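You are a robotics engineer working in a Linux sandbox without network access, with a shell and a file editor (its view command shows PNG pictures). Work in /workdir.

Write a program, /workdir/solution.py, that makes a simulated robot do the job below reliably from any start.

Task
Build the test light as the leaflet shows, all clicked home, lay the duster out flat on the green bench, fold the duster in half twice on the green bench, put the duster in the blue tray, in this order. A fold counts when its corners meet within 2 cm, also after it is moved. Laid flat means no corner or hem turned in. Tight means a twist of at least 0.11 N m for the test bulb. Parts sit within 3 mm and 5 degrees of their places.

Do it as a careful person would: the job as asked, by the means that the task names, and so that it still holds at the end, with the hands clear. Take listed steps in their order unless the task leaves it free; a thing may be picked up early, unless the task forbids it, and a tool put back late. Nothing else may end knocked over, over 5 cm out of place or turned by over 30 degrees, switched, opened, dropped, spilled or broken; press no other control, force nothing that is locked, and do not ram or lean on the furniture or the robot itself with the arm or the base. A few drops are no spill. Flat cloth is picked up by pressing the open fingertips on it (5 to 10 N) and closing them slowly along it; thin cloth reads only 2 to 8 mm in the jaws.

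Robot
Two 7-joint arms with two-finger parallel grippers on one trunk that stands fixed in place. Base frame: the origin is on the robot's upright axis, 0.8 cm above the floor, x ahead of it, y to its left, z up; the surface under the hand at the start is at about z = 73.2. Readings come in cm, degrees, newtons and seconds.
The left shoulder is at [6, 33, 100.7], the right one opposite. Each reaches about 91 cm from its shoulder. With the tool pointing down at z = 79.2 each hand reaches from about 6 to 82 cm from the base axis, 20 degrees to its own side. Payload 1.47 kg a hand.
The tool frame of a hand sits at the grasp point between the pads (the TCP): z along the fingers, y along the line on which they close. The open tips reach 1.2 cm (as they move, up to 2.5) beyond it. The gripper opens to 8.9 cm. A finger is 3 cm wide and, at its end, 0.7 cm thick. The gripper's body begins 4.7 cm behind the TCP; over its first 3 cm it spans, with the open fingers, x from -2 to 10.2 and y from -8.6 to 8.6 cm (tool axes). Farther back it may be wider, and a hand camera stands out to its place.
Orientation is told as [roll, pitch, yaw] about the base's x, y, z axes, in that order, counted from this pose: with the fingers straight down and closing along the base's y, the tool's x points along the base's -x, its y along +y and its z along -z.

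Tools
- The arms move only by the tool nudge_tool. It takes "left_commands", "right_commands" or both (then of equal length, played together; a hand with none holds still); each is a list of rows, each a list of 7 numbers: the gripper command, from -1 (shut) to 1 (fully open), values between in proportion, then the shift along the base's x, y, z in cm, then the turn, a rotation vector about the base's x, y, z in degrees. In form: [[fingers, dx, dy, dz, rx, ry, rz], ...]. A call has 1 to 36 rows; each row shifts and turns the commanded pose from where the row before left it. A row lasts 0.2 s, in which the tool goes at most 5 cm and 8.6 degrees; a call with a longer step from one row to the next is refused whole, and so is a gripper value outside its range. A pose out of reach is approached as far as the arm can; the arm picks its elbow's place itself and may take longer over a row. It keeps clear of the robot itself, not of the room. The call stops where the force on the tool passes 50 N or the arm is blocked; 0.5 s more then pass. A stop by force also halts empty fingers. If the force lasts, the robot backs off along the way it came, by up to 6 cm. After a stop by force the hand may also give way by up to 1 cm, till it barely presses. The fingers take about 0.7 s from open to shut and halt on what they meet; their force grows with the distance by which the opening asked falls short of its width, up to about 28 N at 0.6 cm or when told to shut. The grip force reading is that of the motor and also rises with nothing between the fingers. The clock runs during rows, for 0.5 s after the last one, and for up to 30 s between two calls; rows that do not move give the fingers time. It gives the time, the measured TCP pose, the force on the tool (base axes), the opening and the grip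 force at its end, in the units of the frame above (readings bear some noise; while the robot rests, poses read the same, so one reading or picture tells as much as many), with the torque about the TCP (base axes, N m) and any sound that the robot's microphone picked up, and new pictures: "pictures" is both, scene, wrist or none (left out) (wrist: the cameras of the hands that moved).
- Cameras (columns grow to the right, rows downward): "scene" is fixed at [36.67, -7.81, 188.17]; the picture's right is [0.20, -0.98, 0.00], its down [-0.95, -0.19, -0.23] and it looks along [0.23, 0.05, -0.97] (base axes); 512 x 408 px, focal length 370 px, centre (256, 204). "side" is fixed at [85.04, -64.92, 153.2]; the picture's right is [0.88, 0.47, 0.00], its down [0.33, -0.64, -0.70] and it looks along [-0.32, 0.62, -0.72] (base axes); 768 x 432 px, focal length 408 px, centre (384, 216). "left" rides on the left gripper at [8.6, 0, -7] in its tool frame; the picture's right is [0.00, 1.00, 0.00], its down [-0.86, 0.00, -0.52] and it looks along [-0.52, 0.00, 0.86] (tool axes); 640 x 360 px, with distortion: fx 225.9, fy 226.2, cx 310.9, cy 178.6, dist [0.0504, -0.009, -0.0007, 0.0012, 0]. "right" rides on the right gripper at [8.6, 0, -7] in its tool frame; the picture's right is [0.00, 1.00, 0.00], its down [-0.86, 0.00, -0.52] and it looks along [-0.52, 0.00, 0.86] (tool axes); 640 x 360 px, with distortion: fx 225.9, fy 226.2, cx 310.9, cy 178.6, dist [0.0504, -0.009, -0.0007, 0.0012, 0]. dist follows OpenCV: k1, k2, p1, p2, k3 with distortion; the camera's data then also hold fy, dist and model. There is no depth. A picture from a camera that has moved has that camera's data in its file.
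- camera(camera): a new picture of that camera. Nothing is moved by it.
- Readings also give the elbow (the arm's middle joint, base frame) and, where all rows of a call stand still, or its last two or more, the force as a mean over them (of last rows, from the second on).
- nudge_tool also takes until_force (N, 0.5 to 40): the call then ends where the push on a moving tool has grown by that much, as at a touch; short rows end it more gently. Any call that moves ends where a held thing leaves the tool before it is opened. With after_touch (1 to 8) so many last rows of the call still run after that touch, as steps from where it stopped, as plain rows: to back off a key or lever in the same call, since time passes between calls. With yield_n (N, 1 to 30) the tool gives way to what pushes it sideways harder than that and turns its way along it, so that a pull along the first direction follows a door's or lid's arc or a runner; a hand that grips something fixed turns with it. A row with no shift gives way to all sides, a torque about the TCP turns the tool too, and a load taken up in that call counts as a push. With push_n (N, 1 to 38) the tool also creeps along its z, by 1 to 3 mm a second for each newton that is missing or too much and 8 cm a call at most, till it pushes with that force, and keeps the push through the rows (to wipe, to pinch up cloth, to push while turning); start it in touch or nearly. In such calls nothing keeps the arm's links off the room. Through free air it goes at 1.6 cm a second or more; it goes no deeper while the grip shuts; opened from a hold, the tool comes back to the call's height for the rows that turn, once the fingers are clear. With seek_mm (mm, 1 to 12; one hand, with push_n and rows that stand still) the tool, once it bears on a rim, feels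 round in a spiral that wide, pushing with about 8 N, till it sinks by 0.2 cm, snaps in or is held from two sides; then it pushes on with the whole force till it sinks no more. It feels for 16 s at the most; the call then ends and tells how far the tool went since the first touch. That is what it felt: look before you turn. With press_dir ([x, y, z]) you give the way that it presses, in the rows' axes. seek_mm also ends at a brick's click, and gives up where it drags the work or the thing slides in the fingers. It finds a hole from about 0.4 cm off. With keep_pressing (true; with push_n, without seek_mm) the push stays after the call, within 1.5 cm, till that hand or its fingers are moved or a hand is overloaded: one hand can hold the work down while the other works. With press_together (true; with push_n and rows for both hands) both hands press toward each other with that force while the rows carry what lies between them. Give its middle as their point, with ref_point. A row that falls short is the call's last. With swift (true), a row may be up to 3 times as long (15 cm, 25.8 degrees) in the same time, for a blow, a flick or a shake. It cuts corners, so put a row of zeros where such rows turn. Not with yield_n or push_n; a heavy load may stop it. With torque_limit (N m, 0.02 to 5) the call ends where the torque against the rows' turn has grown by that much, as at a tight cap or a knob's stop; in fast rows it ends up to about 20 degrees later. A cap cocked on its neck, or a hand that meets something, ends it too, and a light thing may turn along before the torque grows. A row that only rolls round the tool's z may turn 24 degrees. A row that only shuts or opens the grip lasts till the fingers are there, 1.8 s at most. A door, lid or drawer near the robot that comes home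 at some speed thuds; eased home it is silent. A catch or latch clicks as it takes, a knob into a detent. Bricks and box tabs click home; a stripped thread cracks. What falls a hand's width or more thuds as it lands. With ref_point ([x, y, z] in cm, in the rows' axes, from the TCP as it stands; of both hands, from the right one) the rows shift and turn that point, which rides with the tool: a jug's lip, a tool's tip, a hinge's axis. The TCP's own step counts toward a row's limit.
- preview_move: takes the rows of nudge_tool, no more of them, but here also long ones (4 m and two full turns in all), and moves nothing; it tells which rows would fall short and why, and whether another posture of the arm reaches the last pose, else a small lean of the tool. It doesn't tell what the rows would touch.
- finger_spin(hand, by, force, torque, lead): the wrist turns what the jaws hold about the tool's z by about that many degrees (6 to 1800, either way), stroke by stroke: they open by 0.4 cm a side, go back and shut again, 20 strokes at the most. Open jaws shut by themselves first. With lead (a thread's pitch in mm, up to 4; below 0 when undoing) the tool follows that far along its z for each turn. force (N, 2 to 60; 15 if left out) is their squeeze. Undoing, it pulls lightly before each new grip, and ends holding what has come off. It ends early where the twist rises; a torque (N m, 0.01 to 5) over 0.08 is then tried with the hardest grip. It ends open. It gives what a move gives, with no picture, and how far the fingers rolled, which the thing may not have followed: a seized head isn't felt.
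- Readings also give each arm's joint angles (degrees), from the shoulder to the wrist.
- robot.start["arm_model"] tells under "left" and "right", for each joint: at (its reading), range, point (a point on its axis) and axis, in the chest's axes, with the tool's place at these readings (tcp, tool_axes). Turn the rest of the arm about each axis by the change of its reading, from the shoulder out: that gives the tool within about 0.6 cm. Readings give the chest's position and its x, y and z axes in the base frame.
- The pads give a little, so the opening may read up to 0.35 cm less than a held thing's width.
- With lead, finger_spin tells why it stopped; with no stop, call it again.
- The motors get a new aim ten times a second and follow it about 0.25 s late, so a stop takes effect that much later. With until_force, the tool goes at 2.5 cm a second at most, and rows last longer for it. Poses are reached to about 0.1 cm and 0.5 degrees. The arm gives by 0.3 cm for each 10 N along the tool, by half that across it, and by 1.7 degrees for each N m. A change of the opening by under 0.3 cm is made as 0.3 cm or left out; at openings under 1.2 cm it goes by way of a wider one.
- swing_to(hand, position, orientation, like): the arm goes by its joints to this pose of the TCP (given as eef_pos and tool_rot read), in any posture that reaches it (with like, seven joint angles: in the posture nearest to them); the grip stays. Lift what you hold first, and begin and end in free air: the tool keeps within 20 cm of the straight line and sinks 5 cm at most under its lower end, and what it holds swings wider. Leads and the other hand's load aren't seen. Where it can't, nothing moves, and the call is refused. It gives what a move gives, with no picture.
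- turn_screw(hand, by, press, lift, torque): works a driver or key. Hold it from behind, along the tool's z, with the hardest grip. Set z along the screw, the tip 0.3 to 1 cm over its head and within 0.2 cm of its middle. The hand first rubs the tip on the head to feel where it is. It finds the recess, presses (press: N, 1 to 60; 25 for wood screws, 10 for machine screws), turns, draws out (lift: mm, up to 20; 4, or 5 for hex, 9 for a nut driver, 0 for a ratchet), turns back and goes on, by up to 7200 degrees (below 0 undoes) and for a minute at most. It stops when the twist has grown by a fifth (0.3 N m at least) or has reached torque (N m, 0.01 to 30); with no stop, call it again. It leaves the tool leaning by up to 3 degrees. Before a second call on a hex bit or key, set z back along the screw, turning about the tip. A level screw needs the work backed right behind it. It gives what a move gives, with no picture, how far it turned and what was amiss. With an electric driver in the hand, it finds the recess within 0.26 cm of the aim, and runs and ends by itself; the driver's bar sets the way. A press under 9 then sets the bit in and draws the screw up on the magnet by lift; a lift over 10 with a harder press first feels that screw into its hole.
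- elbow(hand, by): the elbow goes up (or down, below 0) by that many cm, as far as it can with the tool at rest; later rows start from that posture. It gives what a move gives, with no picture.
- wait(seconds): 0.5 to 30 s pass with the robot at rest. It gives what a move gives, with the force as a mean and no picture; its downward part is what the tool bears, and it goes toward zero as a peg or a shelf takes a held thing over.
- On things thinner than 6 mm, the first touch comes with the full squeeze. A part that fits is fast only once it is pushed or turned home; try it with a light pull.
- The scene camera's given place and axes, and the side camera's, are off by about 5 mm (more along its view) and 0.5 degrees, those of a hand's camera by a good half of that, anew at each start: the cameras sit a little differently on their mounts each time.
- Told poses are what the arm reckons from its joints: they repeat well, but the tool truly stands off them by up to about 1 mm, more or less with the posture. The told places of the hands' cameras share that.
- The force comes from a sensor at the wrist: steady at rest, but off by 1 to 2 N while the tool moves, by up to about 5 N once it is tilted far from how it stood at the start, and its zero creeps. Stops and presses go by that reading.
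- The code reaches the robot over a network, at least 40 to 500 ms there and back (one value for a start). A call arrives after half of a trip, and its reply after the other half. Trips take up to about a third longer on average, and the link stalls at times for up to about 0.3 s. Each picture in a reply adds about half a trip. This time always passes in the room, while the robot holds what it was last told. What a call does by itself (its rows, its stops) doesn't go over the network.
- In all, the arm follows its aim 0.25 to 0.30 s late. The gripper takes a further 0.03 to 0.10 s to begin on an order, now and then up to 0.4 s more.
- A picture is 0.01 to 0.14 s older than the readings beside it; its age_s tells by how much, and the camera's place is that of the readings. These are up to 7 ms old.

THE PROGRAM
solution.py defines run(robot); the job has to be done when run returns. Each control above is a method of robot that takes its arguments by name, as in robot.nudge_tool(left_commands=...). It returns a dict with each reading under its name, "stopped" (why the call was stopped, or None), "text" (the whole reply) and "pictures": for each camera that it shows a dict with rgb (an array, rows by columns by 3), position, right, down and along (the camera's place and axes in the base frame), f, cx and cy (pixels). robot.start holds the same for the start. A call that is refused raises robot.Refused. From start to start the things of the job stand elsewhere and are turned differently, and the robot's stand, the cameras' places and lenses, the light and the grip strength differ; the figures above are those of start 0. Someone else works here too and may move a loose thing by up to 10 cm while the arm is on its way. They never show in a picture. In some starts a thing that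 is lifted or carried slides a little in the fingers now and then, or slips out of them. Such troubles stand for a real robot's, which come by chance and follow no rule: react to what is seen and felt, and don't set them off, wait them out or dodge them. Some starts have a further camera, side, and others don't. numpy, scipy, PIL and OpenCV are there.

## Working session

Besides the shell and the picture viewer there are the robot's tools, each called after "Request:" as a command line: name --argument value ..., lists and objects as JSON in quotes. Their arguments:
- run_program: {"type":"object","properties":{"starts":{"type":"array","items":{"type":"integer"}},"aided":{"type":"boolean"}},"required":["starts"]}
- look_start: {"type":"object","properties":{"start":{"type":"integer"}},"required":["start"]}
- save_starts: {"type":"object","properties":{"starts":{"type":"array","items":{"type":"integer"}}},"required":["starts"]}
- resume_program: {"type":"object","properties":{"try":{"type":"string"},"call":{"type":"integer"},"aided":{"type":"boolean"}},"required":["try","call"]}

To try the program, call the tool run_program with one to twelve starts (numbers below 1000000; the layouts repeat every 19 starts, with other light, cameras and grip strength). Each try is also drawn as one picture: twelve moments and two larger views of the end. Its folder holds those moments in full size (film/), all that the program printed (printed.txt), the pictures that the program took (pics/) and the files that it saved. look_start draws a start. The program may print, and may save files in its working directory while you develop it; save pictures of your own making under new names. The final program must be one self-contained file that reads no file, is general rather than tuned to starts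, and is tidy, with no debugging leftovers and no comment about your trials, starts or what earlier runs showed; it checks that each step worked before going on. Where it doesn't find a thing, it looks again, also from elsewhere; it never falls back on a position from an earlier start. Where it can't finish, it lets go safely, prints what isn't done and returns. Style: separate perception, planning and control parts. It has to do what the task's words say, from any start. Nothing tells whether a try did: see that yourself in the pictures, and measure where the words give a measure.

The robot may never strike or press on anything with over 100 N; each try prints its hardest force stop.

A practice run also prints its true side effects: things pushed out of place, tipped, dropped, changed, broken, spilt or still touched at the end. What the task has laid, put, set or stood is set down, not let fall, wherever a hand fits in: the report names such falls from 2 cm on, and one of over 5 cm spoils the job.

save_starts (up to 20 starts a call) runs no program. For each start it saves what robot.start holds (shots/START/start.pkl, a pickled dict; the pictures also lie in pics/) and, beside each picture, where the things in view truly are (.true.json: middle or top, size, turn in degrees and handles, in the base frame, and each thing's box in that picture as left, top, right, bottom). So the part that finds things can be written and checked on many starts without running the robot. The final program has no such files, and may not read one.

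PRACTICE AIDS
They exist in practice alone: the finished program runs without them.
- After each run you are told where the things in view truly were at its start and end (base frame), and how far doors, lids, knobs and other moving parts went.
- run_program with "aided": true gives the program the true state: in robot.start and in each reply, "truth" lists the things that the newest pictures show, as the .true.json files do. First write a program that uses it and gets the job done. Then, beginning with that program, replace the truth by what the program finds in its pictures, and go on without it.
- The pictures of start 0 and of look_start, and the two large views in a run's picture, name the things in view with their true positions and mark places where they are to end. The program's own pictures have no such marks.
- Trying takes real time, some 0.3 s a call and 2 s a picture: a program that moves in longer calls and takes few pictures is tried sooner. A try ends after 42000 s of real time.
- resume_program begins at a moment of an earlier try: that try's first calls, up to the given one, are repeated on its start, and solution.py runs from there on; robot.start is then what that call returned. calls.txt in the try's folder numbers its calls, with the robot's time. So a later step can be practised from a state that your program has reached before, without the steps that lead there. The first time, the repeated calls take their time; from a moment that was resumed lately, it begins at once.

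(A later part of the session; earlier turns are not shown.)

```bash
cd /workdir && cat src/00_head.py src/10_models.py src/20_view.py
```

```text
"""Build the test light, lay the duster flat, fold it twice and put it in the tray.

Lengths are in cm and angles in degrees. Poses are 4x4 matrices. All planning is done in the
work frame: its origin lies on the bench top under the middle of the test light's board,
x points to the back of the bench, y to the left and z up.
"""
import itertools
import re
from dataclasses import dataclass
from functools import cached_property

import cv2
import numpy as np
from scipy import ndimage, optimize
from scipy.spatial import ConvexHull, cKDTree
from scipy.spatial.transform import Rotation

# ======================================================================================
# Geometry
# ======================================================================================

UP = np.array([0.0, 0.0, 1.0])
TOOL_DOWN = np.diag([-1.0, 1.0, -1.0])


class Failure(Exception):
    """A step of the job can't be finished."""


class Mishap(Exception):
    """One action went wrong; the step may look again and go on."""


class Refusal(Mishap):
    """The robot refused a call and moved nothing."""


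def unit(v):
    v = np.asarray(v, float)
    return v / np.maximum(np.linalg.norm(v, axis=-1, keepdims=True), 1e-12)


def length(v):
    return np.linalg.norm(v, axis=-1)


def wrap(angle):
    return (angle + 180) % 360 - 180


def bearing(v):
    v = np.asarray(v)
    return np.degrees(np.arctan2(v[..., 1], v[..., 0]))


def heading(angle):
    a = np.radians(angle)
    return np.stack([np.cos(a), np.sin(a)], -1)


def at_height(xy, z):
    xy = np.asarray(xy, float)[..., :2]
    return np.concatenate([xy, np.zeros_like(xy[..., :1]) + np.asarray(z)[..., None]], -1)


def turn(vector):
    return Rotation.from_rotvec(np.asarray(vector, float), degrees=True).as_matrix()


def turn_vector(rotation):
    return Rotation.from_matrix(rotation).as_rotvec(degrees=True)


def pose_of(position=(0, 0, 0), rotation=np.eye(3)):
    position, rotation = np.asarray(position, float), np.asarray(rotation, float)
    pose = np.zeros(np.broadcast_shapes(position.shape[:-1], rotation.shape[:-2]) + (4, 4))
    pose[..., :3, :3], pose[..., :3, 3], pose[..., 3, 3] = rotation, position, 1
    return pose


def inverse(pose):
    return np.linalg.inv(pose)


def apply(pose, points):
    return np.asarray(points, float) @ pose[:3, :3].T + pose[:3, 3]


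def shifted(pose, offset):
    return pose_of(offset) @ pose


def raised(pose, dz):
    return shifted(pose, UP * dz)


def attitude(azimuth, lean=(0, 0)):
    """Tool rotation: the camera side faces `azimuth`, the fingers lean by the level vector `lean`."""
    return turn([lean[1], -lean[0], 0]) @ turn(UP * (azimuth + 180)) @ TOOL_DOWN


def azimuth_and_lean(rotation):
    axis = rotation[:3, 2]
    lean = unit(axis[:2]) * np.degrees(np.arctan2(length(axis[:2]), -axis[2]))
    return bearing(turn([-lean[1], lean[0], 0]) @ rotation[:3, 0]), lean


def grid(low, high, step):
    """Points of a level raster, indexed [x, y]."""
    return np.stack(np.meshgrid(*(np.arange(a, b + step / 2, step) for a, b in zip(low, high)), indexing="ij"), -1)


# ======================================================================================
# Shapes of the gripper, the kit, the duster and the tray
# ======================================================================================

FULL_OPENING = 8.88
PAD_HALF_WIDTH = 1.55
ARM_STIFFNESS = 4.5e4  # N cm per radian, about the shoulder.
BOARD_SIZE = np.array([9.0, 18.0, 2.2])
RIM_TOP = 2.8
USUAL_BENCH_HEIGHT = 74
BULB_PITCH = 0.36
FIRM_TWIST = 0.22  # N m, twice what counts as tight.
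DUSTER_SIDE = 27.4
TRAY_SIDE, TRAY_HEIGHT, TRAY_FLOOR = 20.0, 2.8, 0.4
CLUTTER_EDGE_HEIGHT, CLUTTER_HEIGHT = 3.6, 7
LEAFLET_HEIGHT, LEAFLET_SLOPE = 28, 2.5
BACK_ROW = 44  # From this far behind the bench's front edge, things may rise as the leaflet does.


def tip_reach(opening):
    """How far the fingertips stand beyond the TCP."""
    return np.interp(opening, [0, 2.2, 3.3, 4.39, 5.5, 6.68, 7.8, 8.88], [2.5, 2.54, 2.48, 2.37, 2.2, 1.96, 1.63, 1.22])


def tips_at(point, rotation, opening=0.0):
    """The tool pose that puts the fingertips at a point."""
    return pose_of(np.asarray(point, float) - rotation[..., :3, 2] * tip_reach(opening), rotation[..., :3, :3])


def gripper_boxes(opening):
    """Low and high corners of boxes round one half of the gripper; the other half is mirrored in y."""
    tip, pad = tip_reach(opening), opening / 2
    return np.array([[(-PAD_HALF_WIDTH, pad, tip - 4), (PAD_HALF_WIDTH, pad + 0.68, tip)],
                     [(-0.9, pad, tip - 4), (0.9, pad + 1.25, tip - 0.85)],
                     [(-1.4, pad, tip - 5.2), (1.4, pad + 2.4, tip - 3.9)],
                     [(-1.3, 0.6 * pad, -8.5), (1.3, min(pad + 4.9, 8.6), tip - 5.2)],
                     [(-3.4, -1, -26), (3.4, 5.1, -4.3)],
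                     [(-6, -1, -26), (5, 3.5, -7.4)],
                     [(5, -1, -12), (11.8, 1.9, -6)]])


def box(low, high):
    return np.array(list(itertools.product(*zip(low, high))), float)


def slab(size_x, size_y, bottom, top):
    return box((-size_x / 2, -size_y / 2, bottom), (size_x / 2, size_y / 2, top))


def lathe(*profile, angles=range(0, 360, 15)):
    """Corners of a body turned about z from (height, radius) pairs."""
    return np.concatenate([at_height(heading(np.array(angles)) * radius, z) for z, radius in profile])


def tube(inner, outer, bottom, top):
    return [lathe(*itertools.product((bottom, top), (inner, outer)), angles=(a, a + 10, a + 20)) for a in range(0, 360, 20)]


def fence(size_x, size_y, wall, bottom, top):
    x, y = size_x / 2, size_y / 2
    walls = box((x, -y, bottom), (x + wall, y, top)), box((-x, y, bottom), (x, y + wall, top))
    return [corners * [side, side, 1] for side in (1, -1) for corners in walls]


def skin(pieces, step=0.4):
    """Points spread over the faces of convex pieces."""
    points = []
    for piece in pieces:
        count = int(length(np.ptp(piece, axis=0)) / step) + 1
        weights = np.array([(i, j, count - i - j) for i in range(count + 1) for j in range(count + 1 - i)]) / count
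        points.append((weights @ piece[ConvexHull(piece).simplices]).reshape(-1, 3))
    points = np.concatenate(points)
    return points[np.unique(np.round(points / step), axis=0, return_index=True)[1]]


@dataclass(eq=False)
class Part:
    """A part of the kit. Its frame has the origin under its middle and z up, as it sits in the test light."""

    name: str
    pieces: list
    colour: str
    seat: np.ndarray
    grip_height: float
    is_round: bool = True
    is_marked: bool = True
    tilts: tuple = (0, 90, 180)
    seat_floor: float = 0.85
    seat_depth: float = 0.6

    def __post_init__(self):
        self.corners = np.concatenate(self.pieces)
        self.size = np.ptp(self.corners, axis=0)
        self.skin = skin(self.pieces)

    def middle(self, pose):
        return pose[..., :3, 3] + pose[..., :3, 2] * self.size[2] / 2

    def at(self, pose):
        return [apply(pose, piece) for piece in self.pieces]

    def resting(self, place, yaw, tilt):
        """Its pose on the bench top; when it lies, its foot points along `yaw`."""
        rotation = turn(UP * (yaw - 90)) @ turn([tilt, 0, 0])
        lowest = (self.corners @ rotation[2]).min()
        return pose_of(at_height(place[:2] - rotation[:2, 2] * self.size[2] / 2, -lowest), rotation)

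    def reversed(self, pose):
        """The lying pose turned end for end."""
        return pose_of(self.middle(pose), turn(UP * 180)) @ shifted(pose, -self.middle(pose))


def tilt_of(pose):
    return np.degrees(np.arccos(np.clip(pose[..., 2, 2], -1, 1)))


GLOBE_RADIUS, GLOBE_HEIGHT = 2.25, 5.55
GLOBE = lathe(*[(GLOBE_HEIGHT + z, r) for z, r in heading(np.arange(8, 180, 20.5)) * GLOBE_RADIUS])
HOLDER = Part("bulb holder", [lathe((0, 1.9), (1.8, 1.9)), lathe((1.8, 1.65), (4, 1.65))], "brown",
              pose_of((0, 5.2, 2.2)), 3.3)
RING = Part("skirt ring", tube(1.8, 2.3, 0, 1.8), "pale", pose_of((0, 5.2, 4.0)), 1.4,
            is_marked=False, tilts=(0,), seat_floor=0.15, seat_depth=2.2)
BULB = Part("test bulb", [lathe((0, 0.6), (0.2, 1.25), (2.4, 1.25)), lathe((2.4, 1.3), (4.6, 2.03)), GLOBE], "pale",
            pose_of((0, 5.2, 4.75)), GLOBE_HEIGHT, is_marked=False, tilts=(0, 80), seat_depth=1.45)
SWITCH = Part("switch", [slab(4, 2.2, 0, 2.0), slab(2.4, 1.3, 2.0, 2.3)], "pale",
              pose_of((0, -0.5, 2.2)), 1.7, is_round=False)
FUSE = Part("fuse bridge", [slab(3.6, 1.4, 0, 2.15)], "black",
            pose_of((2, -5.8, 2.2), turn(UP * 90)), 1.7, is_round=False)
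PROBE = Part("probe terminal", [lathe((0, 0.7), (2.2, 0.7))], "blue", pose_of((-2, -7, 2.2)), 1.7)
NEON = Part("pilot neon", [lathe((0, 0.7), (1.55, 0.7), (1.88, 0.5), (2.06, 0.1))], "red",
            pose_of((-2, -4, 2.2)), 1.3, is_marked=False, tilts=(0, 90))
KIT = (HOLDER, RING, BULB, SWITCH, FUSE, PROBE, NEON)
BOARD = slab(*BOARD_SIZE[:2], 0, BOARD_SIZE[2])


def support(places):
    """The height of what a part rests on: the board's top or the bench."""
    return np.all(np.abs(np.asarray(places)[..., :2]) < BOARD_SIZE[:2] / 2, -1) * BOARD_SIZE[2]


def is_in_seat(part, pose):
    """Whether the part stands in its seat, be it clicked home or not."""
    point = UP * (GLOBE_HEIGHT if part is BULB else part.size[2] / 2)
    offset = apply(pose, point) - apply(part.seat, point)
    if part is BULB:
        return length(offset[:2]) < 1.6 and abs(offset[2]) < 1.2
    return length(offset[:2]) < 0.35 and abs(offset[2]) < 0.55 and tilt_of(pose) < 14


def rim(part, wall):
    """The pale rim round a part's seat on the board."""
    width, depth = part.size[:2] + 0.12
    height = RIM_TOP - BOARD_SIZE[2]
    pieces = tube(width / 2, width / 2 + wall, 0, height) if part.is_round else fence(width, depth, wall, 0, height)
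    return [apply(part.seat, piece) for piece in pieces]


RIMS = {part: rim(part, 0.6 if part is HOLDER else 0.3) for part in (HOLDER, SWITCH, FUSE, PROBE, NEON)}
RIM_PIECES = [piece for pieces in RIMS.values() for piece in pieces]
BOARD_SKIN = skin([BOARD] + RIM_PIECES)
TIGHT_BULB = pose_of((0, 5.2, 4.05))


# ======================================================================================
# Perception
# ======================================================================================


class View:
    """One picture with the camera that took it, placed in the work frame."""

    def __init__(self, picture, pose, tool=None, opening=None):
        self.rgb = np.ascontiguousarray(picture["rgb"])
        self.focal = np.array([picture["f"], picture.get("fy", picture["f"])])
        self.centre = np.array([picture["cx"], picture["cy"]])
        self.distortion = np.array(picture.get("dist", np.zeros(5)), float)
        self.pose, self.tool, self.opening = pose, tool, opening

    @staticmethod
    def told_pose(picture):
        axes = np.column_stack([picture["right"], picture["down"], picture["along"]])
        return pose_of(picture["position"], turn(turn_vector(axes)))

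    @property
    def eye(self):
        return self.pose[:3, 3]

    def project(self, points):
        local = (np.asarray(points, float) - self.eye) @ self.pose[:3, :3]
        x, y = np.moveaxis(local[..., :2] / np.maximum(local[..., 2:], 0.2), -1, 0)
        k1, k2, p1, p2, k3 = self.distortion
        r = np.minimum(x * x + y * y, 4)
        gain = 1 + r * (k1 + r * (k2 + r * k3)) + 2 * np.clip(p1 * y + p2 * x, -0.1, 0.1)
        return np.stack([x * gain + p2 * r, y * gain + p1 * r], -1) * self.focal + self.centre

    def rays(self, pixels):
        flat = ((np.asarray(pixels, float) - self.centre) / self.focal).reshape(-1, 1, 2)
        ideal = cv2.undistortPoints(flat, np.eye(3), self.distortion).reshape(np.shape(pixels))
        return unit(at_height(ideal, 1)) @ self.pose[:3, :3].T

    def on_level(self, pixels, z):
        """Where the pixels' rays meet the level plane at height z."""
        rays = self.rays(pixels)
        return self.eye + rays * (z - self.eye[2]) / np.minimum(rays[..., 2:], -1e-3)

    @cached_property
    def unhidden(self):
        """1 where the picture shows the room, 0 where the hand's own fingers are in the way."""
        mask = np.ones(self.rgb.shape[:2], np.uint8)
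        if self.tool is not None:
            for corners, side in itertools.product(gripper_boxes(self.opening)[:5], (1, -1)):
                pixels = self.project(apply(self.tool, box(*corners) * [1, side, 1]))
                cv2.fillConvexPoly(mask, cv2.convexHull(np.clip(pixels, -4000, 4000).astype(np.int32)), 0)
        return cv2.erode(mask, np.ones((9, 9), np.uint8), borderValue=0).astype(np.float32)

    @cached_property
    def colours(self):
        """A mask for each colour name. Colours are judged against the bench's green, which evens out the light."""
        red, green, blue = np.moveaxis(np.log(cv2.GaussianBlur(self.rgb.astype(np.float32), (0, 0), 0.7) + 6), -1, 0)
        shades = np.stack([red - green, blue - green, green])
        bench = np.all(np.abs(shades[:2] + 0.24) < 0.22, 0) & (shades[0] + shades[1] < -0.25) & (green > 3.6)
        usual = np.median(shades[:, bench], 1) if bench.sum() > 2000 else np.array([-0.17, -0.21, 4.75])
        warmth, blueness, light = shades - usual[:, None, None]
        masks = {"green": (warmth < 0.115 + 0.12 * np.minimum(light + 0.7, 0)) & (np.abs(blueness + 0.08) < 0.32),
                 "blue": (blueness - warmth > 0.45) & (light > -1.8),
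                 "red": (warmth > 0.8) & (warmth + light > -0.6) & (blueness > -0.4),
                 "yellow": (blueness < -0.4) & (warmth + 0.3 * blueness < 0.33)}
        rest = ~np.any(list(masks.values()), 0)
        masks["wood"] = rest & (warmth > 0.42) & (blueness < -0.1) & (light > -1.0)
        masks["brown"] = rest & ~masks["wood"] & ((warmth > 0.25) & (light < 0.1) | (light < -1.7))
        masks["black"] = rest & (warmth < 0.28) & (light < np.minimum(6 * (blueness - 0.13), 0).clip(-0.8))
        masks["pale"] = rest & (warmth < 0.34) & (np.abs(blueness) < 0.25) & (light > -0.85)
        masks["pale"] = masks["pale"] * np.where(masks["black"], 0.4, 1)
        return {name: (mask * self.unhidden).astype(np.float32) for name, mask in masks.items()}

    def sample(self, image, points, outside=0.0):
        """Values of an image of this view at the given points."""
        pixels = self.project(points).astype(np.float32)
        table = pixels.reshape(-1, pixels.shape[-2], 2)
        values = cv2.remap(image, table, None, cv2.INTER_LINEAR, borderValue=(outside,) * 4)
        return values.reshape(pixels.shape[:-1] + image.shape[2:])

    def window(self, points, margin):
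        """Left, top, width and height of the part of the picture round the points."""
        pixels = np.clip(self.project(points), -margin, np.array(self.rgb.shape[1::-1]) + margin)
        return tuple(int(v) for v in (*(pixels.min(0) - margin), *(np.ptp(pixels, axis=0) + 2 * margin)))

    def silhouette(self, pieces, window):
        """How much of each pixel of the window the convex pieces cover."""
        canvas = np.zeros((4 * window[3], 4 * window[2]), np.uint8)
        pixels = np.clip((self.project(np.concatenate(pieces)) - window[:2]) * 4 + 1.5, -1e4, 1e4)
        for corners in np.split(np.round(16 * pixels).astype(np.int32), np.cumsum([len(p) for p in pieces])[:-1]):
            cv2.fillConvexPoly(canvas, cv2.convexHull(corners), 255, shift=4)
        return cv2.resize(canvas, window[2:], interpolation=cv2.INTER_AREA) / np.float32(255)

    def outside(self, pieces, margin=2):
        """1 in all pixels that are clear of the convex pieces by the margin."""
        if not len(pieces):
            return np.ones_like(self.unhidden)
        covered = self.silhouette(pieces, (0, 0, *self.unhidden.shape[::-1]))
        return cv2.erode(1 - covered, np.ones((2 * margin + 1,) * 2))


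def cut_out(image, window):
    return cv2.warpAffine(image, np.float32([[1, 0, -window[0]], [0, 1, -window[1]]]), window[2:])
```

```bash
cd /workdir && cat src/60_hand.py src/70_cell.py
```

```text
# ======================================================================================
# Control
# ======================================================================================


class Link:
    """The connection to the robot; it keeps the newest readings and the sounds heard."""

    def __init__(self, robot):
        self.robot, self.reading, self.sounds = robot, robot.start, []

    def call(self, name, **arguments):
        try:
            reply = getattr(self.robot, name)(**arguments)
        except self.robot.Refused as refusal:
            raise Refusal(f"{name} was refused: {refusal}") from None
        if "left_eef_pos" in reply:
            self.reading = reply
        heard = " ".join(line for line in reply["text"].splitlines() if line.startswith("heard"))
        self.sounds += re.findall("snap|click|pop|thud|crack", heard)
        return reply


class Team:
    """One hand, or both in step. Stations and rows are lists with an entry for each hand."""

    def __init__(self, *hands):
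        self.hands, self.link = hands, hands[0].link

    def play(self, rows, **options):
        """Plays the rows, and tells why they were stopped, if they were."""
        for first in range(0, len(rows), 36):
            commands = {f"{hand.side}_commands": list(own) for hand, own in zip(self.hands, zip(*rows[first:first + 36]))}
            stop = self.link.call("nudge_tool", **commands, **options)["stopped"]
            for hand in self.hands if stop or "push_n" in options else ():
                hand.commanded = None
            if stop:
                return stop
        return ""

    def move(self, *stations, opening=None, step=4.5, **options):
        """Sets the opening, then moves straight through the stations. An unasked stop is a mishap.

        The move goes on if a held thing seems to be lost, since that is also felt when the fingertips leave a surface.
        """
        for _ in range(4):
            path = [[hand.aim for hand in self.hands]] * (1 + any(opening not in (None, hand.asked) for hand in self.hands))
            for station in stations:
                legs = list(zip(self.hands, path[-1], station))
                count = max(len(hand.way(start, end, step)) for hand, start, end in legs)
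                path += zip(*(hand.way(start, end, step, count) for hand, start, end in legs))
            for hand, end in zip(self.hands, path[-1]):
                hand.commanded = hand.frame @ end
            stop = self.play([[hand.row(start, end, opening) for hand, start, end in zip(self.hands, *pair)]
                              for pair in zip(path, path[1:])], **options)
            if "left the tool" not in stop:
                break
            misses = length(np.array(path)[..., :3, 3] - [hand.pose[:3, 3] for hand in self.hands]).sum(1)
            stations = path[np.argmin(misses[:-1]) + 1:]
        if stop and not ("until_force" in options and "asked" in stop):
            raise Mishap(stop)
        return stop

    def fingers(self, *openings, shift=(0, 0, 0), **options):
        """Drives the fingers through the openings, a row each, and shifts the hands by so much in each row."""
        for hand in self.hands if any(shift) else ():
            hand.commanded = None
        return self.play([[hand.row(np.eye(4), pose_of(shift), opening) for hand in self.hands] for opening in openings], **options)


class Hand:
    """Moves one hand and takes pictures with its camera, all in the work frame."""

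    def __init__(self, link, side):
        self.link, self.side = link, side
        self.arm = Arm(link.robot.start, side)
        self.frame = np.eye(4)
        self.asked = FULL_OPENING
        self.told_mount = inverse(self.pose) @ View.told_pose(link.robot.start["pictures"][side])
        self.mount = self.told_mount
        self.commanded, self.is_calibrated = None, False
        self.force_zero = self.torque_zero = np.zeros(3)

    def read(self, name):
        return np.array(self.link.reading[f"{self.side}_{name}"])

    @property
    def pose(self):
        rotation = Rotation.from_euler("xyz", self.read("tool_rot"), degrees=True).as_matrix() @ TOOL_DOWN
        return inverse(self.frame) @ pose_of(self.read("eef_pos"), rotation)

    @property
    def aim(self):
        """The pose that the next row starts from."""
        if self.commanded is not None and length(self.commanded[:3, 3] - self.read("eef_pos")) < 0.25:
            return inverse(self.frame) @ self.commanded
        return self.pose

    @property
    def opening(self):
        return float(self.read("gripper_width"))

    @property
    def shoulder(self):
        return apply(inverse(self.frame), self.arm.shoulder)

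    def outward(self, point):
        return bearing(np.asarray(point)[..., :2] - self.shoulder[:2])

    def way(self, start, end, step, least=1):
        """Poses from start to end, turning the wrist the way round that keeps it off its stops."""
        ends = []
        for pose in (start, end):
            (azimuth, lean), middle = azimuth_and_lean(pose), self.outward(pose[:3, 3])
            ends.append(np.r_[pose[:3, 3], middle + wrap(azimuth - middle), lean])
        change = ends[1] - ends[0]
        count = int(np.ceil(max(least, length(change[:3]) / step, (abs(change[3]) + length(change[4:])) / 8.4)))
        return [pose_of(s[:3], attitude(s[3], s[4:])) for s in np.linspace(*ends, count + 1)[1:]]

    def row(self, start, end, opening=None):
        """One row of a move, in the robot's axes."""
        if opening is not None:
            self.asked = opening
        shift = self.frame[:3, :3] @ (end[:3, 3] - start[:3, 3])
        twist = self.frame[:3, :3] @ turn_vector(end[:3, :3] @ start[:3, :3].T)
        return [float(v) for v in (np.clip(2 * self.asked / FULL_OPENING - 1, -1, 1), *shift, *twist)]

    def move(self, *stations, **options):
        return Team(self).move(*([station] for station in stations), **options)

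    def fingers(self, *openings, **options):
        return Team(self).fingers(*openings, **options)

    def nudge(self, shift=(0, 0, 0), twist=(0, 0, 0), count=1, **options):
        """Shifts and turns the commanded pose by so much in all, in `count` rows."""
        step = pose_of(np.divide(shift, count), turn(np.divide(twist, count)))
        if self.commanded is not None:
            before = inverse(self.frame) @ self.commanded
            self.commanded = self.frame @ pose_of(before[:3, 3] + shift, turn(twist) @ before[:3, :3])
        return Team(self).play([[self.row(np.eye(4), step)]] * count, **options)

    def swing(self, pose, posture):
        """Goes to the pose by the joints."""
        target, self.commanded = self.frame @ pose, None
        angles = Rotation.from_matrix(target[:3, :3] @ TOOL_DOWN).as_euler("xyz", degrees=True)
        reply = self.link.call("swing_to", hand=self.side, position=target[:3, 3].tolist(),
                               orientation=angles.tolist(), like=posture.tolist())
        if reply["stopped"]:
            raise Mishap(reply["stopped"])
        self.commanded = target

    def travel(self, space, goal, opening=None, load=None):
        """Goes to the goal by a way that is clear of the obstacles, and arrives with that opening."""
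        up, down, posture = space.route(self, goal, opening or self.opening, load)
        if not np.allclose(up, self.aim):
            self.move(up, step=3)
        try:
            self.swing(down, posture)
        except Refusal:
            straight = self.arm.follow(self.read("joint angles"), self.frame @ np.array(self.way(up, down, 2)))
            if not space.passable(self, straight, self.opening, 2, load):
                raise
            self.move(down)
            if length((self.pose - down)[:3, 3]) > 1:
                raise
        if not np.allclose(down, goal) or opening not in (None, self.asked):
            self.move(goal, opening=opening, step=2.5)

    def rest(self):
        """Lets the arm settle in free air, and takes the force felt there as zero."""
        self.link.call("wait", seconds=0.5)
        self.force_zero, self.torque_zero = self.read("wrist_force"), self.read("ft_torque")

    @property
    def force(self):
        return (self.read("wrist_force") - self.force_zero) @ self.frame[:3, :3]

    @property
    def twist(self):
        """The torque that resists a clockwise turn."""
        return (self.read("ft_torque") - self.torque_zero)[2]

    def touch(self, pose, beyond, doubt=np.inf, force=3.0, step=0.2):
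        """Goes down slowly to the pose and a little beyond, and tells how far above the pose something was touched.

        The force reading wavers in motion, so a touch more than `doubt` above the pose counts only if it repeats.
        """
        before = np.inf
        while True:
            self.move(raised(pose, -beyond), step=step, until_force=force)
            height = self.pose[2, 3] - pose[2, 3]
            if height < doubt or height > before - 0.1:
                return height
            before = height

    def bear(self, force, until=lambda: False):
        """Pushes straight down with that force, in steps that allow for the arm's give."""
        for _ in range(12):
            felt = self.force
            if until() or abs(force - felt[2]) < 2 and length(felt[:2]) < 2.5:
                return
            arm = self.pose[:3, 3] - self.shoulder
            give = (length(arm[:2]) * UP - arm[2] * unit(arm * [1, 1, 0])) * length(arm[:2]) / ARM_STIFFNESS
            change = np.clip(force - felt[2], -18, 9 if felt[2] < 16 else 4)
            self.nudge(at_height(felt / 30, 0) - give * change, count=3)

    def camera_model(self):
        """The hand's camera in the tool frame, with the fingers open."""
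        return View(self.link.robot.start["pictures"][self.side], self.mount, np.eye(4), FULL_OPENING)

    def view(self):
        picture = self.link.call("camera", camera=self.side)["pictures"][self.side]
        tool = inverse(self.frame) @ View.told_pose(picture) @ inverse(self.told_mount)
        return View(picture, tool @ self.mount, tool, self.opening)


class Workcell:
    """Both hands at the bench, with what they have seen of it. One hand works while the other is parked."""

    def __init__(self, link):
        self.link = link
        self.left, self.right = self.hands = Hand(link, "left"), Hand(link, "right")
        self.scene, self.parked = None, []

    def other(self, hand):
        return self.right if hand is self.left else self.left

    def find_bench(self):
        """Finds the board roughly, which sets the work frame, and parks both hands."""
        for shift in ((0, 0, 0), (-6, 0, 4), (14, 0, 0)):
            for hand in self.hands if any(shift) else ():
                hand.move(shifted(hand.aim, shift))
            picture = self.link.call("camera", camera="scene")["pictures"]["scene"]
            views = [hand.view() for hand in self.hands] + [View(picture, View.told_pose(picture))]
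            frame, share = find_board(views, (15, -65), (100, 65), USUAL_BENCH_HEIGHT + np.arange(-3, 4), range(-45, 46, 3), 0.5)
            if share > 0.45:
                break
        else:
            raise Failure("the test light's board is nowhere to be seen")
        for hand, view in zip(self.hands, views):
            hand.frame, view.tool = frame, inverse(frame) @ view.tool
        for view in views:
            view.pose = inverse(frame) @ view.pose
        self.scene = Scene(views)
        for hand in (self.right, self.left):
            self.park(hand)

    def park(self, hand):
        if hand not in self.parked:
            space = self.scene.space()
            hand.travel(space, space.parking(hand))
            self.parked.append(hand)

    def use(self, hand):
        """Gets the other hand out of the way and this one ready."""
        self.park(self.other(hand))
        self.parked = [self.other(hand)]
        for attempt in range(3):
            if not hand.is_calibrated:
                try:
                    self.calibrate(hand, attempt)
                except Mishap as mishap:
                    print(f"Finding the board with the {hand.side} hand: {mishap}")
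        if not hand.is_calibrated:
            raise Failure("the board can't be measured")
        return hand

    def look(self, hand, points, distance, direction=UP, roll=None):
        """A view of the points through the hand's camera."""
        space = self.scene.space()
        hand.travel(space, space.viewpoint(hand, points, distance, direction, roll), FULL_OPENING)
        hand.rest()
        return hand.view()

    def calibrate(self, hand, attempt):
        """Measures the board's place for this hand, and its camera's mount, from two far and five near views."""
        top, outward = BOARD[1::2], hand.outward((0, 0)) + 50 * attempt
        views = [self.look(hand, top * [2, 1.5, 1], 29, roll=-40 + 30 * attempt)]
        board, share = find_board(views, (-22, -28), (22, 28), [0], range(-8, 9), 0.25)
        if share < 0.35:
            raise Mishap("the board isn't where it seemed to be")
        hand.frame, views[0].tool = hand.frame @ board, inverse(board) @ views[0].tool
        for distance, roll, side, slant in ((28, 40, 180, 0.35), (17, 110, 90, 0.5), (17, 55, 180, 0.5), (17, 0, 0, 0),
                                            (17, -55, -90, 0.5), (17, -110, 180, 0.5)):
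            views.append(self.look(hand, top, distance, at_height(heading(outward + side) * slant, 1), roll))
        board, hand.mount = calibrate(views, hand.told_mount)
        hand.frame, hand.is_calibrated = hand.frame @ board, True

    def survey(self, hand, wide=False):
        """Looks the bench over for the loose parts and the clutter."""
        xs, ys = ((-13, 3, 18), (-26, -4, 18, 38)) if wide else ((-11, 12), (-9, 15))
        patches = [slab(20, 30, 0, 1) + (x, y, 0) for row, x in enumerate(xs) for y in ys[::1 - 2 * (row % 2)]]
        views = []
        for patch in patches:
            try:
                views.append(self.look(hand, patch, 27))
            except Mishap as mishap:
                print(f"Looking the bench over: {mishap}")
        if not views:
            raise Mishap("the bench can't be looked over")
        self.scene.update(views, (-30, ys[0] - 17), (xs[-1] + 12, ys[-1] + 17))
```

```bash
cd /workdir && cat src/75_build.py
```

```text
class Builder:
    """Fits the parts of the test light, one after another."""

    def __init__(self, cell):
        self.cell, self.scene, self.sounds = cell, cell.scene, cell.link.sounds
        reaches = [length(hand.shoulder[:2] - HOLDER.seat[:2, 3]) for hand in cell.hands]
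        self.main = cell.left if reaches[0] < reaches[1] and reaches[1] > 64 else cell.right
        self.hand = self.main

    def fit(self, part):
        failures = 0
        for _ in range(16):
            try:
                self.locate(part)
                if is_in_seat(part, self.scene.poses[part]) and (failures < 2 or part is BULB):
                    failures += 1
                    self.hand = self.cell.use(self.main)
                    self.secure(part)
                    self.scene.fitted.append(part)
                    return
                self.advance(part)
                failures = 0
            except Mishap as mishap:
                print(f"{part.name}: {mishap}; looking again")
                self.back_off()
        raise Failure(f"the {part.name} can't be fitted")

    def back_off(self):
        hand = self.hand
        if hand.asked == 0:
            hand.fingers(*[hand.opening + 0.9] * 2)
        if hand.pose[2, 3] < 13:
            hand.nudge(UP * 2.5, count=3)

    def locate(self, part):
        """Looks closely where the part should be and, if it isn't there, ever more widely."""
        searches = ((None, False), (self.hand, False), (self.hand, True), (self.cell.other(self.hand), True))
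        for hand, wide in searches:
            if hand:
                self.hand = self.cell.use(hand)
                self.cell.survey(hand, wide)
            if part in self.scene.poses and self.inspect(part):
                return
        raise Failure(f"the {part.name} is nowhere to be seen")

    def inspect(self, part):
        """Takes close views until it is clear how the part lies. False if it isn't there."""
        pose, views = self.scene.poses[part], []
        on_board = support(part.middle(pose)) > 0
        for side in (None, 0, 180, 90, -90):
            middle = part.middle(pose)
            toward = self.hand.outward(middle) + (180 if side == 0 else 240)
            if abs(pose[2, 2]) < 0.7:
                toward = bearing(pose[:3, 2])
            direction = UP if side is None else at_height(heading(toward + side), 1)
            around = slab(*[part.size.max() + 1] * 2, -1, 1) + middle
            views.append(self.cell.look(self.hand, around, 12.5 + part.size.max() * 0.7, direction))
            finder = self.scene.finder(part, views)
            if on_board and len(views) == 1:
                continue
            if is_in_seat(part, pose):
                seated = finder.refine(pose, resting=False, stride=0.2)
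                if is_in_seat(part, seated) and finder.quality(seated) > 0.6:
                    self.scene.poses[part] = seated
                    return True
            resting, margin = finder.fit(middle)
            if len(views) > 1 and (on_board or finder.quality(resting) < 0.75):
                free = max((finder.refine(finder.refine(guess), resting=False) for guess in (pose, resting)), key=finder.overlap)
                if finder.overlap(free) > 1.05 * finder.overlap(resting):
                    resting, margin = free, 1
            pose = resting
            if finder.quality(pose) < 0.4:
                return False
            if len(views) > 1 and margin > 0.025 and finder.quality(pose) > 0.7:
                break
        self.scene.poses[part] = pose
        return finder.quality(pose) > 0.55

    def advance(self, part):
        """Brings the part one step nearer to its seat, with whichever hand can."""
        for hand in (self.hand, self.cell.other(self.hand)):
            transfer = TransferPlanner(self.scene, hand, part).plan(self.main)
            drag = None if transfer else plan_drag(self.scene, hand, part)
            if transfer or drag:
                break
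        else:
            del self.scene.poses[part]
            raise Mishap("there is no way to take it")
        if hand is not self.hand:
            self.hand = self.cell.use(hand)
        elif transfer:
            self.carry(part, transfer)
        else:
            self.drag(part, *drag)

    def drag(self, part, start, end):
        hand = self.hand
        hand.travel(self.scene.space(), raised(start, 3), 0)
        hand.rest()
        hand.touch(start, 0.3, 0.3)
        hand.bear(4)
        hand.nudge((end - start)[:3, 3], count=8)
        hand.move(raised(hand.pose, 3), step=1)
        self.scene.poses[part] = shifted(self.scene.poses[part], (end - start)[:3, 3] / 2)

    def carry(self, part, transfer):
        """Takes the part and sets it down. If it won't go into its seat, it is put back."""
        hand, space = self.hand, self.scene.space(without=[part])
        start = self.take(part, transfer)
        load = apply(inverse(transfer.grip), part.skin[::4])
        for goal, into_seat in ((transfer.goal, transfer.into_seat), (start, False)):
            place, depth = goal @ transfer.grip, part.seat_depth * into_seat
            hand.travel(space, raised(place, depth + 1.5), load=load)
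            hand.rest()
            self.check_grip(transfer)
            if self.set_down(part, place, into_seat):
                self.check_grip(transfer)
                hand.fingers(hand.opening + 0.4, *[transfer.width + 0.9] * 2)
                self.scene.poses[part] = goal
                hand.move(raised(hand.pose, 3.5), step=1.5)
                return
            hand.move(raised(hand.pose, 3), step=1.5)
        raise Mishap("it can't be set down")

    def take(self, part, transfer):
        """Grips the part after a last look at it, lifts it, and tells from which pose."""
        hand, pick = self.hand, transfer.start @ transfer.grip
        hand.travel(self.scene.space(), raised(pick, 3.5), transfer.opening)
        hand.rest()
        finder = self.scene.finder(part, [hand.view()])
        pose = finder.refine(transfer.start, stride=0.2)
        if finder.quality(pose) < 0.35 or length((pose @ transfer.grip - pick)[:3, 3]) > 0.5:
            raise Mishap("it has moved")
        if hand.touch(pick, 0, 0.3, force=5, step=0.5) > 0.3:
            raise Mishap("the fingers met something")
        hand.fingers(transfer.width + 0.4, 0, 0)
        self.check_grip(transfer)
        hand.move(raised(pick, 3.5), step=1.5)
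        return transfer.start

    def check_grip(self, transfer):
        if not 0.72 * transfer.width < self.hand.opening < transfer.width + 0.35:
            raise Mishap("it isn't in the fingers")

    def set_down(self, part, place, into_seat):
        """Lowers the held part until it bears, and tells whether it got to its place."""
        hand, enough = self.hand, 0.36 + 0.4 * (part.seat_depth > 1)
        height = hand.touch(place, 1, 0.3, force=2.5)
        if not into_seat:
            return height < 1.2
        for spiral in (4, 8):
            if height > enough:
                hand.fingers(0, 0, 0, push_n=10, seek_mm=spiral, press_dir=[0, 0, -1])
                before, height = height, hand.pose[2, 3] - place[2, 3]
                if before - height > 0.5 * part.seat_depth:
                    return True
        return height < enough

    def secure(self, part):
        """Clicks or screws home a part that stands in its seat."""
        if part is BULB:
            self.screw_in()
        elif part is not RING:
            self.press_home(part, part.seat)
        self.scene.poses[part] = TIGHT_BULB if part is BULB else part.seat

    def feel_top(self, part, home):
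        """Sets the fingertips on the part's top, and tells how far that stands above its home."""
        hand, opening = self.hand, 1.4 * (part is HOLDER)
        space = self.scene.space(without=[part], board=False)
        press = plan_press(space, hand, apply(home, UP * part.size[2]), opening)
        hand.travel(self.scene.space(), raised(press, 2), opening)
        hand.rest()
        return hand.touch(press, 0.6, 0.3)

    def press_home(self, part, home):
        hand, heard = self.hand, len(self.sounds)
        proud = self.feel_top(part, home)
        if not -0.45 < proud < 0.55:
            raise Mishap("it doesn't stand in its seat")
        height = hand.pose[2, 3]

        def clicked():
            return self.sounds[heard:][-1:] in (["snap"], ["click"])

        hand.bear(41, until=clicked)
        hand.bear(3)
        proud -= height - hand.pose[2, 3]
        hand.move(raised(hand.pose, 2.5), step=1.5)
        if not clicked() and proud > 0.1:
            raise Mishap("it didn't click home")

    def screw_in(self):
        """Turns the bulb stroke by stroke until it resists a firm twist, with the holder's catch shut."""
        hand = self.hand
        globe = apply(BULB.seat, UP * GLOBE_HEIGHT)
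        globe[2] = min(globe[2], apply(self.scene.poses[BULB], UP * GLOBE_HEIGHT)[2])
        stroke = plan_stroke(self.scene.space(without=[BULB]), hand, globe)
        middle = stroke[len(stroke) // 2]
        self.centre_bulb(globe, stroke)
        for _ in range(1100 // (8 * len(stroke)) + 5):
            self.grip_bulb(globe, stroke[0], 16)
            height, angle = hand.pose[2, 3], 8 * (len(stroke) - 1)
            stop = hand.nudge(-UP * BULB_PITCH * angle / 360, -UP * angle, len(stroke) - 1, torque_limit=0.08)
            globe[2] = max(globe[2] - height + hand.pose[2, 3], TIGHT_BULB[2, 3] + GLOBE_HEIGHT)
            self.release_bulb()
            if "torque" in stop and self.tighten(globe, middle):
                break
        else:
            raise Mishap("it doesn't get tight")
        hand.move(raised(hand.pose, 2), step=1.5)
        proud = self.feel_top(BULB, TIGHT_BULB)
        hand.move(raised(hand.pose, 2), step=1.5)
        if proud > 0.3:
            raise Mishap("it is tight before it is home")

    def tighten(self, globe, rotation):
        """Whether the bulb takes a firm twist. Turning it may spring the holder's catch, which is then shut again."""
        self.scene.poses[BULB] = TIGHT_BULB
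        for _ in range(4):
            if self.catch_is_sprung():
                self.latch_holder(globe, rotation)
            twist = self.wring(globe, rotation)
            if not self.catch_is_sprung():
                return twist >= FIRM_TWIST
        return False

    def catch_is_sprung(self):
        return [sound for sound in self.sounds if sound in ("snap", "pop")][-1:] == ["pop"]

    def centre_bulb(self, globe, stroke):
        """Rights a bulb that leans in the holder by turning the loosely closed fingers round it."""
        hand, ends = self.hand, globe_grip(globe + 0.2 * UP, stroke[[-1, 0]])
        hand.travel(self.scene.space(), ends[0], 8)
        hand.fingers(7, 6, 5.4, 4.9, 4.9)
        hand.nudge(twist=UP * 8 * (len(stroke) - 1), count=len(stroke) - 1)

    def grip_bulb(self, globe, rotation, push):
        hand = self.hand
        hand.move(globe_grip(globe, rotation))
        hand.rest()
        hand.fingers(4.8, 0, 0)
        if abs(hand.opening - 2 * GLOBE_RADIUS) > 0.5:
            raise Mishap("it isn't in the fingers")
        hand.bear(push)

    def release_bulb(self):
        self.hand.bear(0)
        self.hand.fingers(6, 6)

    def wring(self, globe, rotation):
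        """Turns the bulb on in small steps until it resists firmly, and tells the twist that it took."""
        self.grip_bulb(globe, rotation, 16)
        for _ in range(12):
            self.hand.nudge(twist=-UP * 2)
            twist = self.hand.twist
            if twist >= FIRM_TWIST:
                break
        self.release_bulb()
        return twist

    def latch_holder(self, globe, rotation):
        """The holder clicks again once it is eased up and pressed down by the bulb."""
        hand = self.hand
        self.grip_bulb(globe, rotation, 0)
        hand.nudge(UP * 0.28, count=2)
        hand.fingers(6, 6)
        hand.move(raised(hand.pose, 2), step=1.5)
        self.press_home(BULB, TIGHT_BULB)
        hand.travel(self.scene.space(), globe_grip(globe, rotation), 6.5)
```

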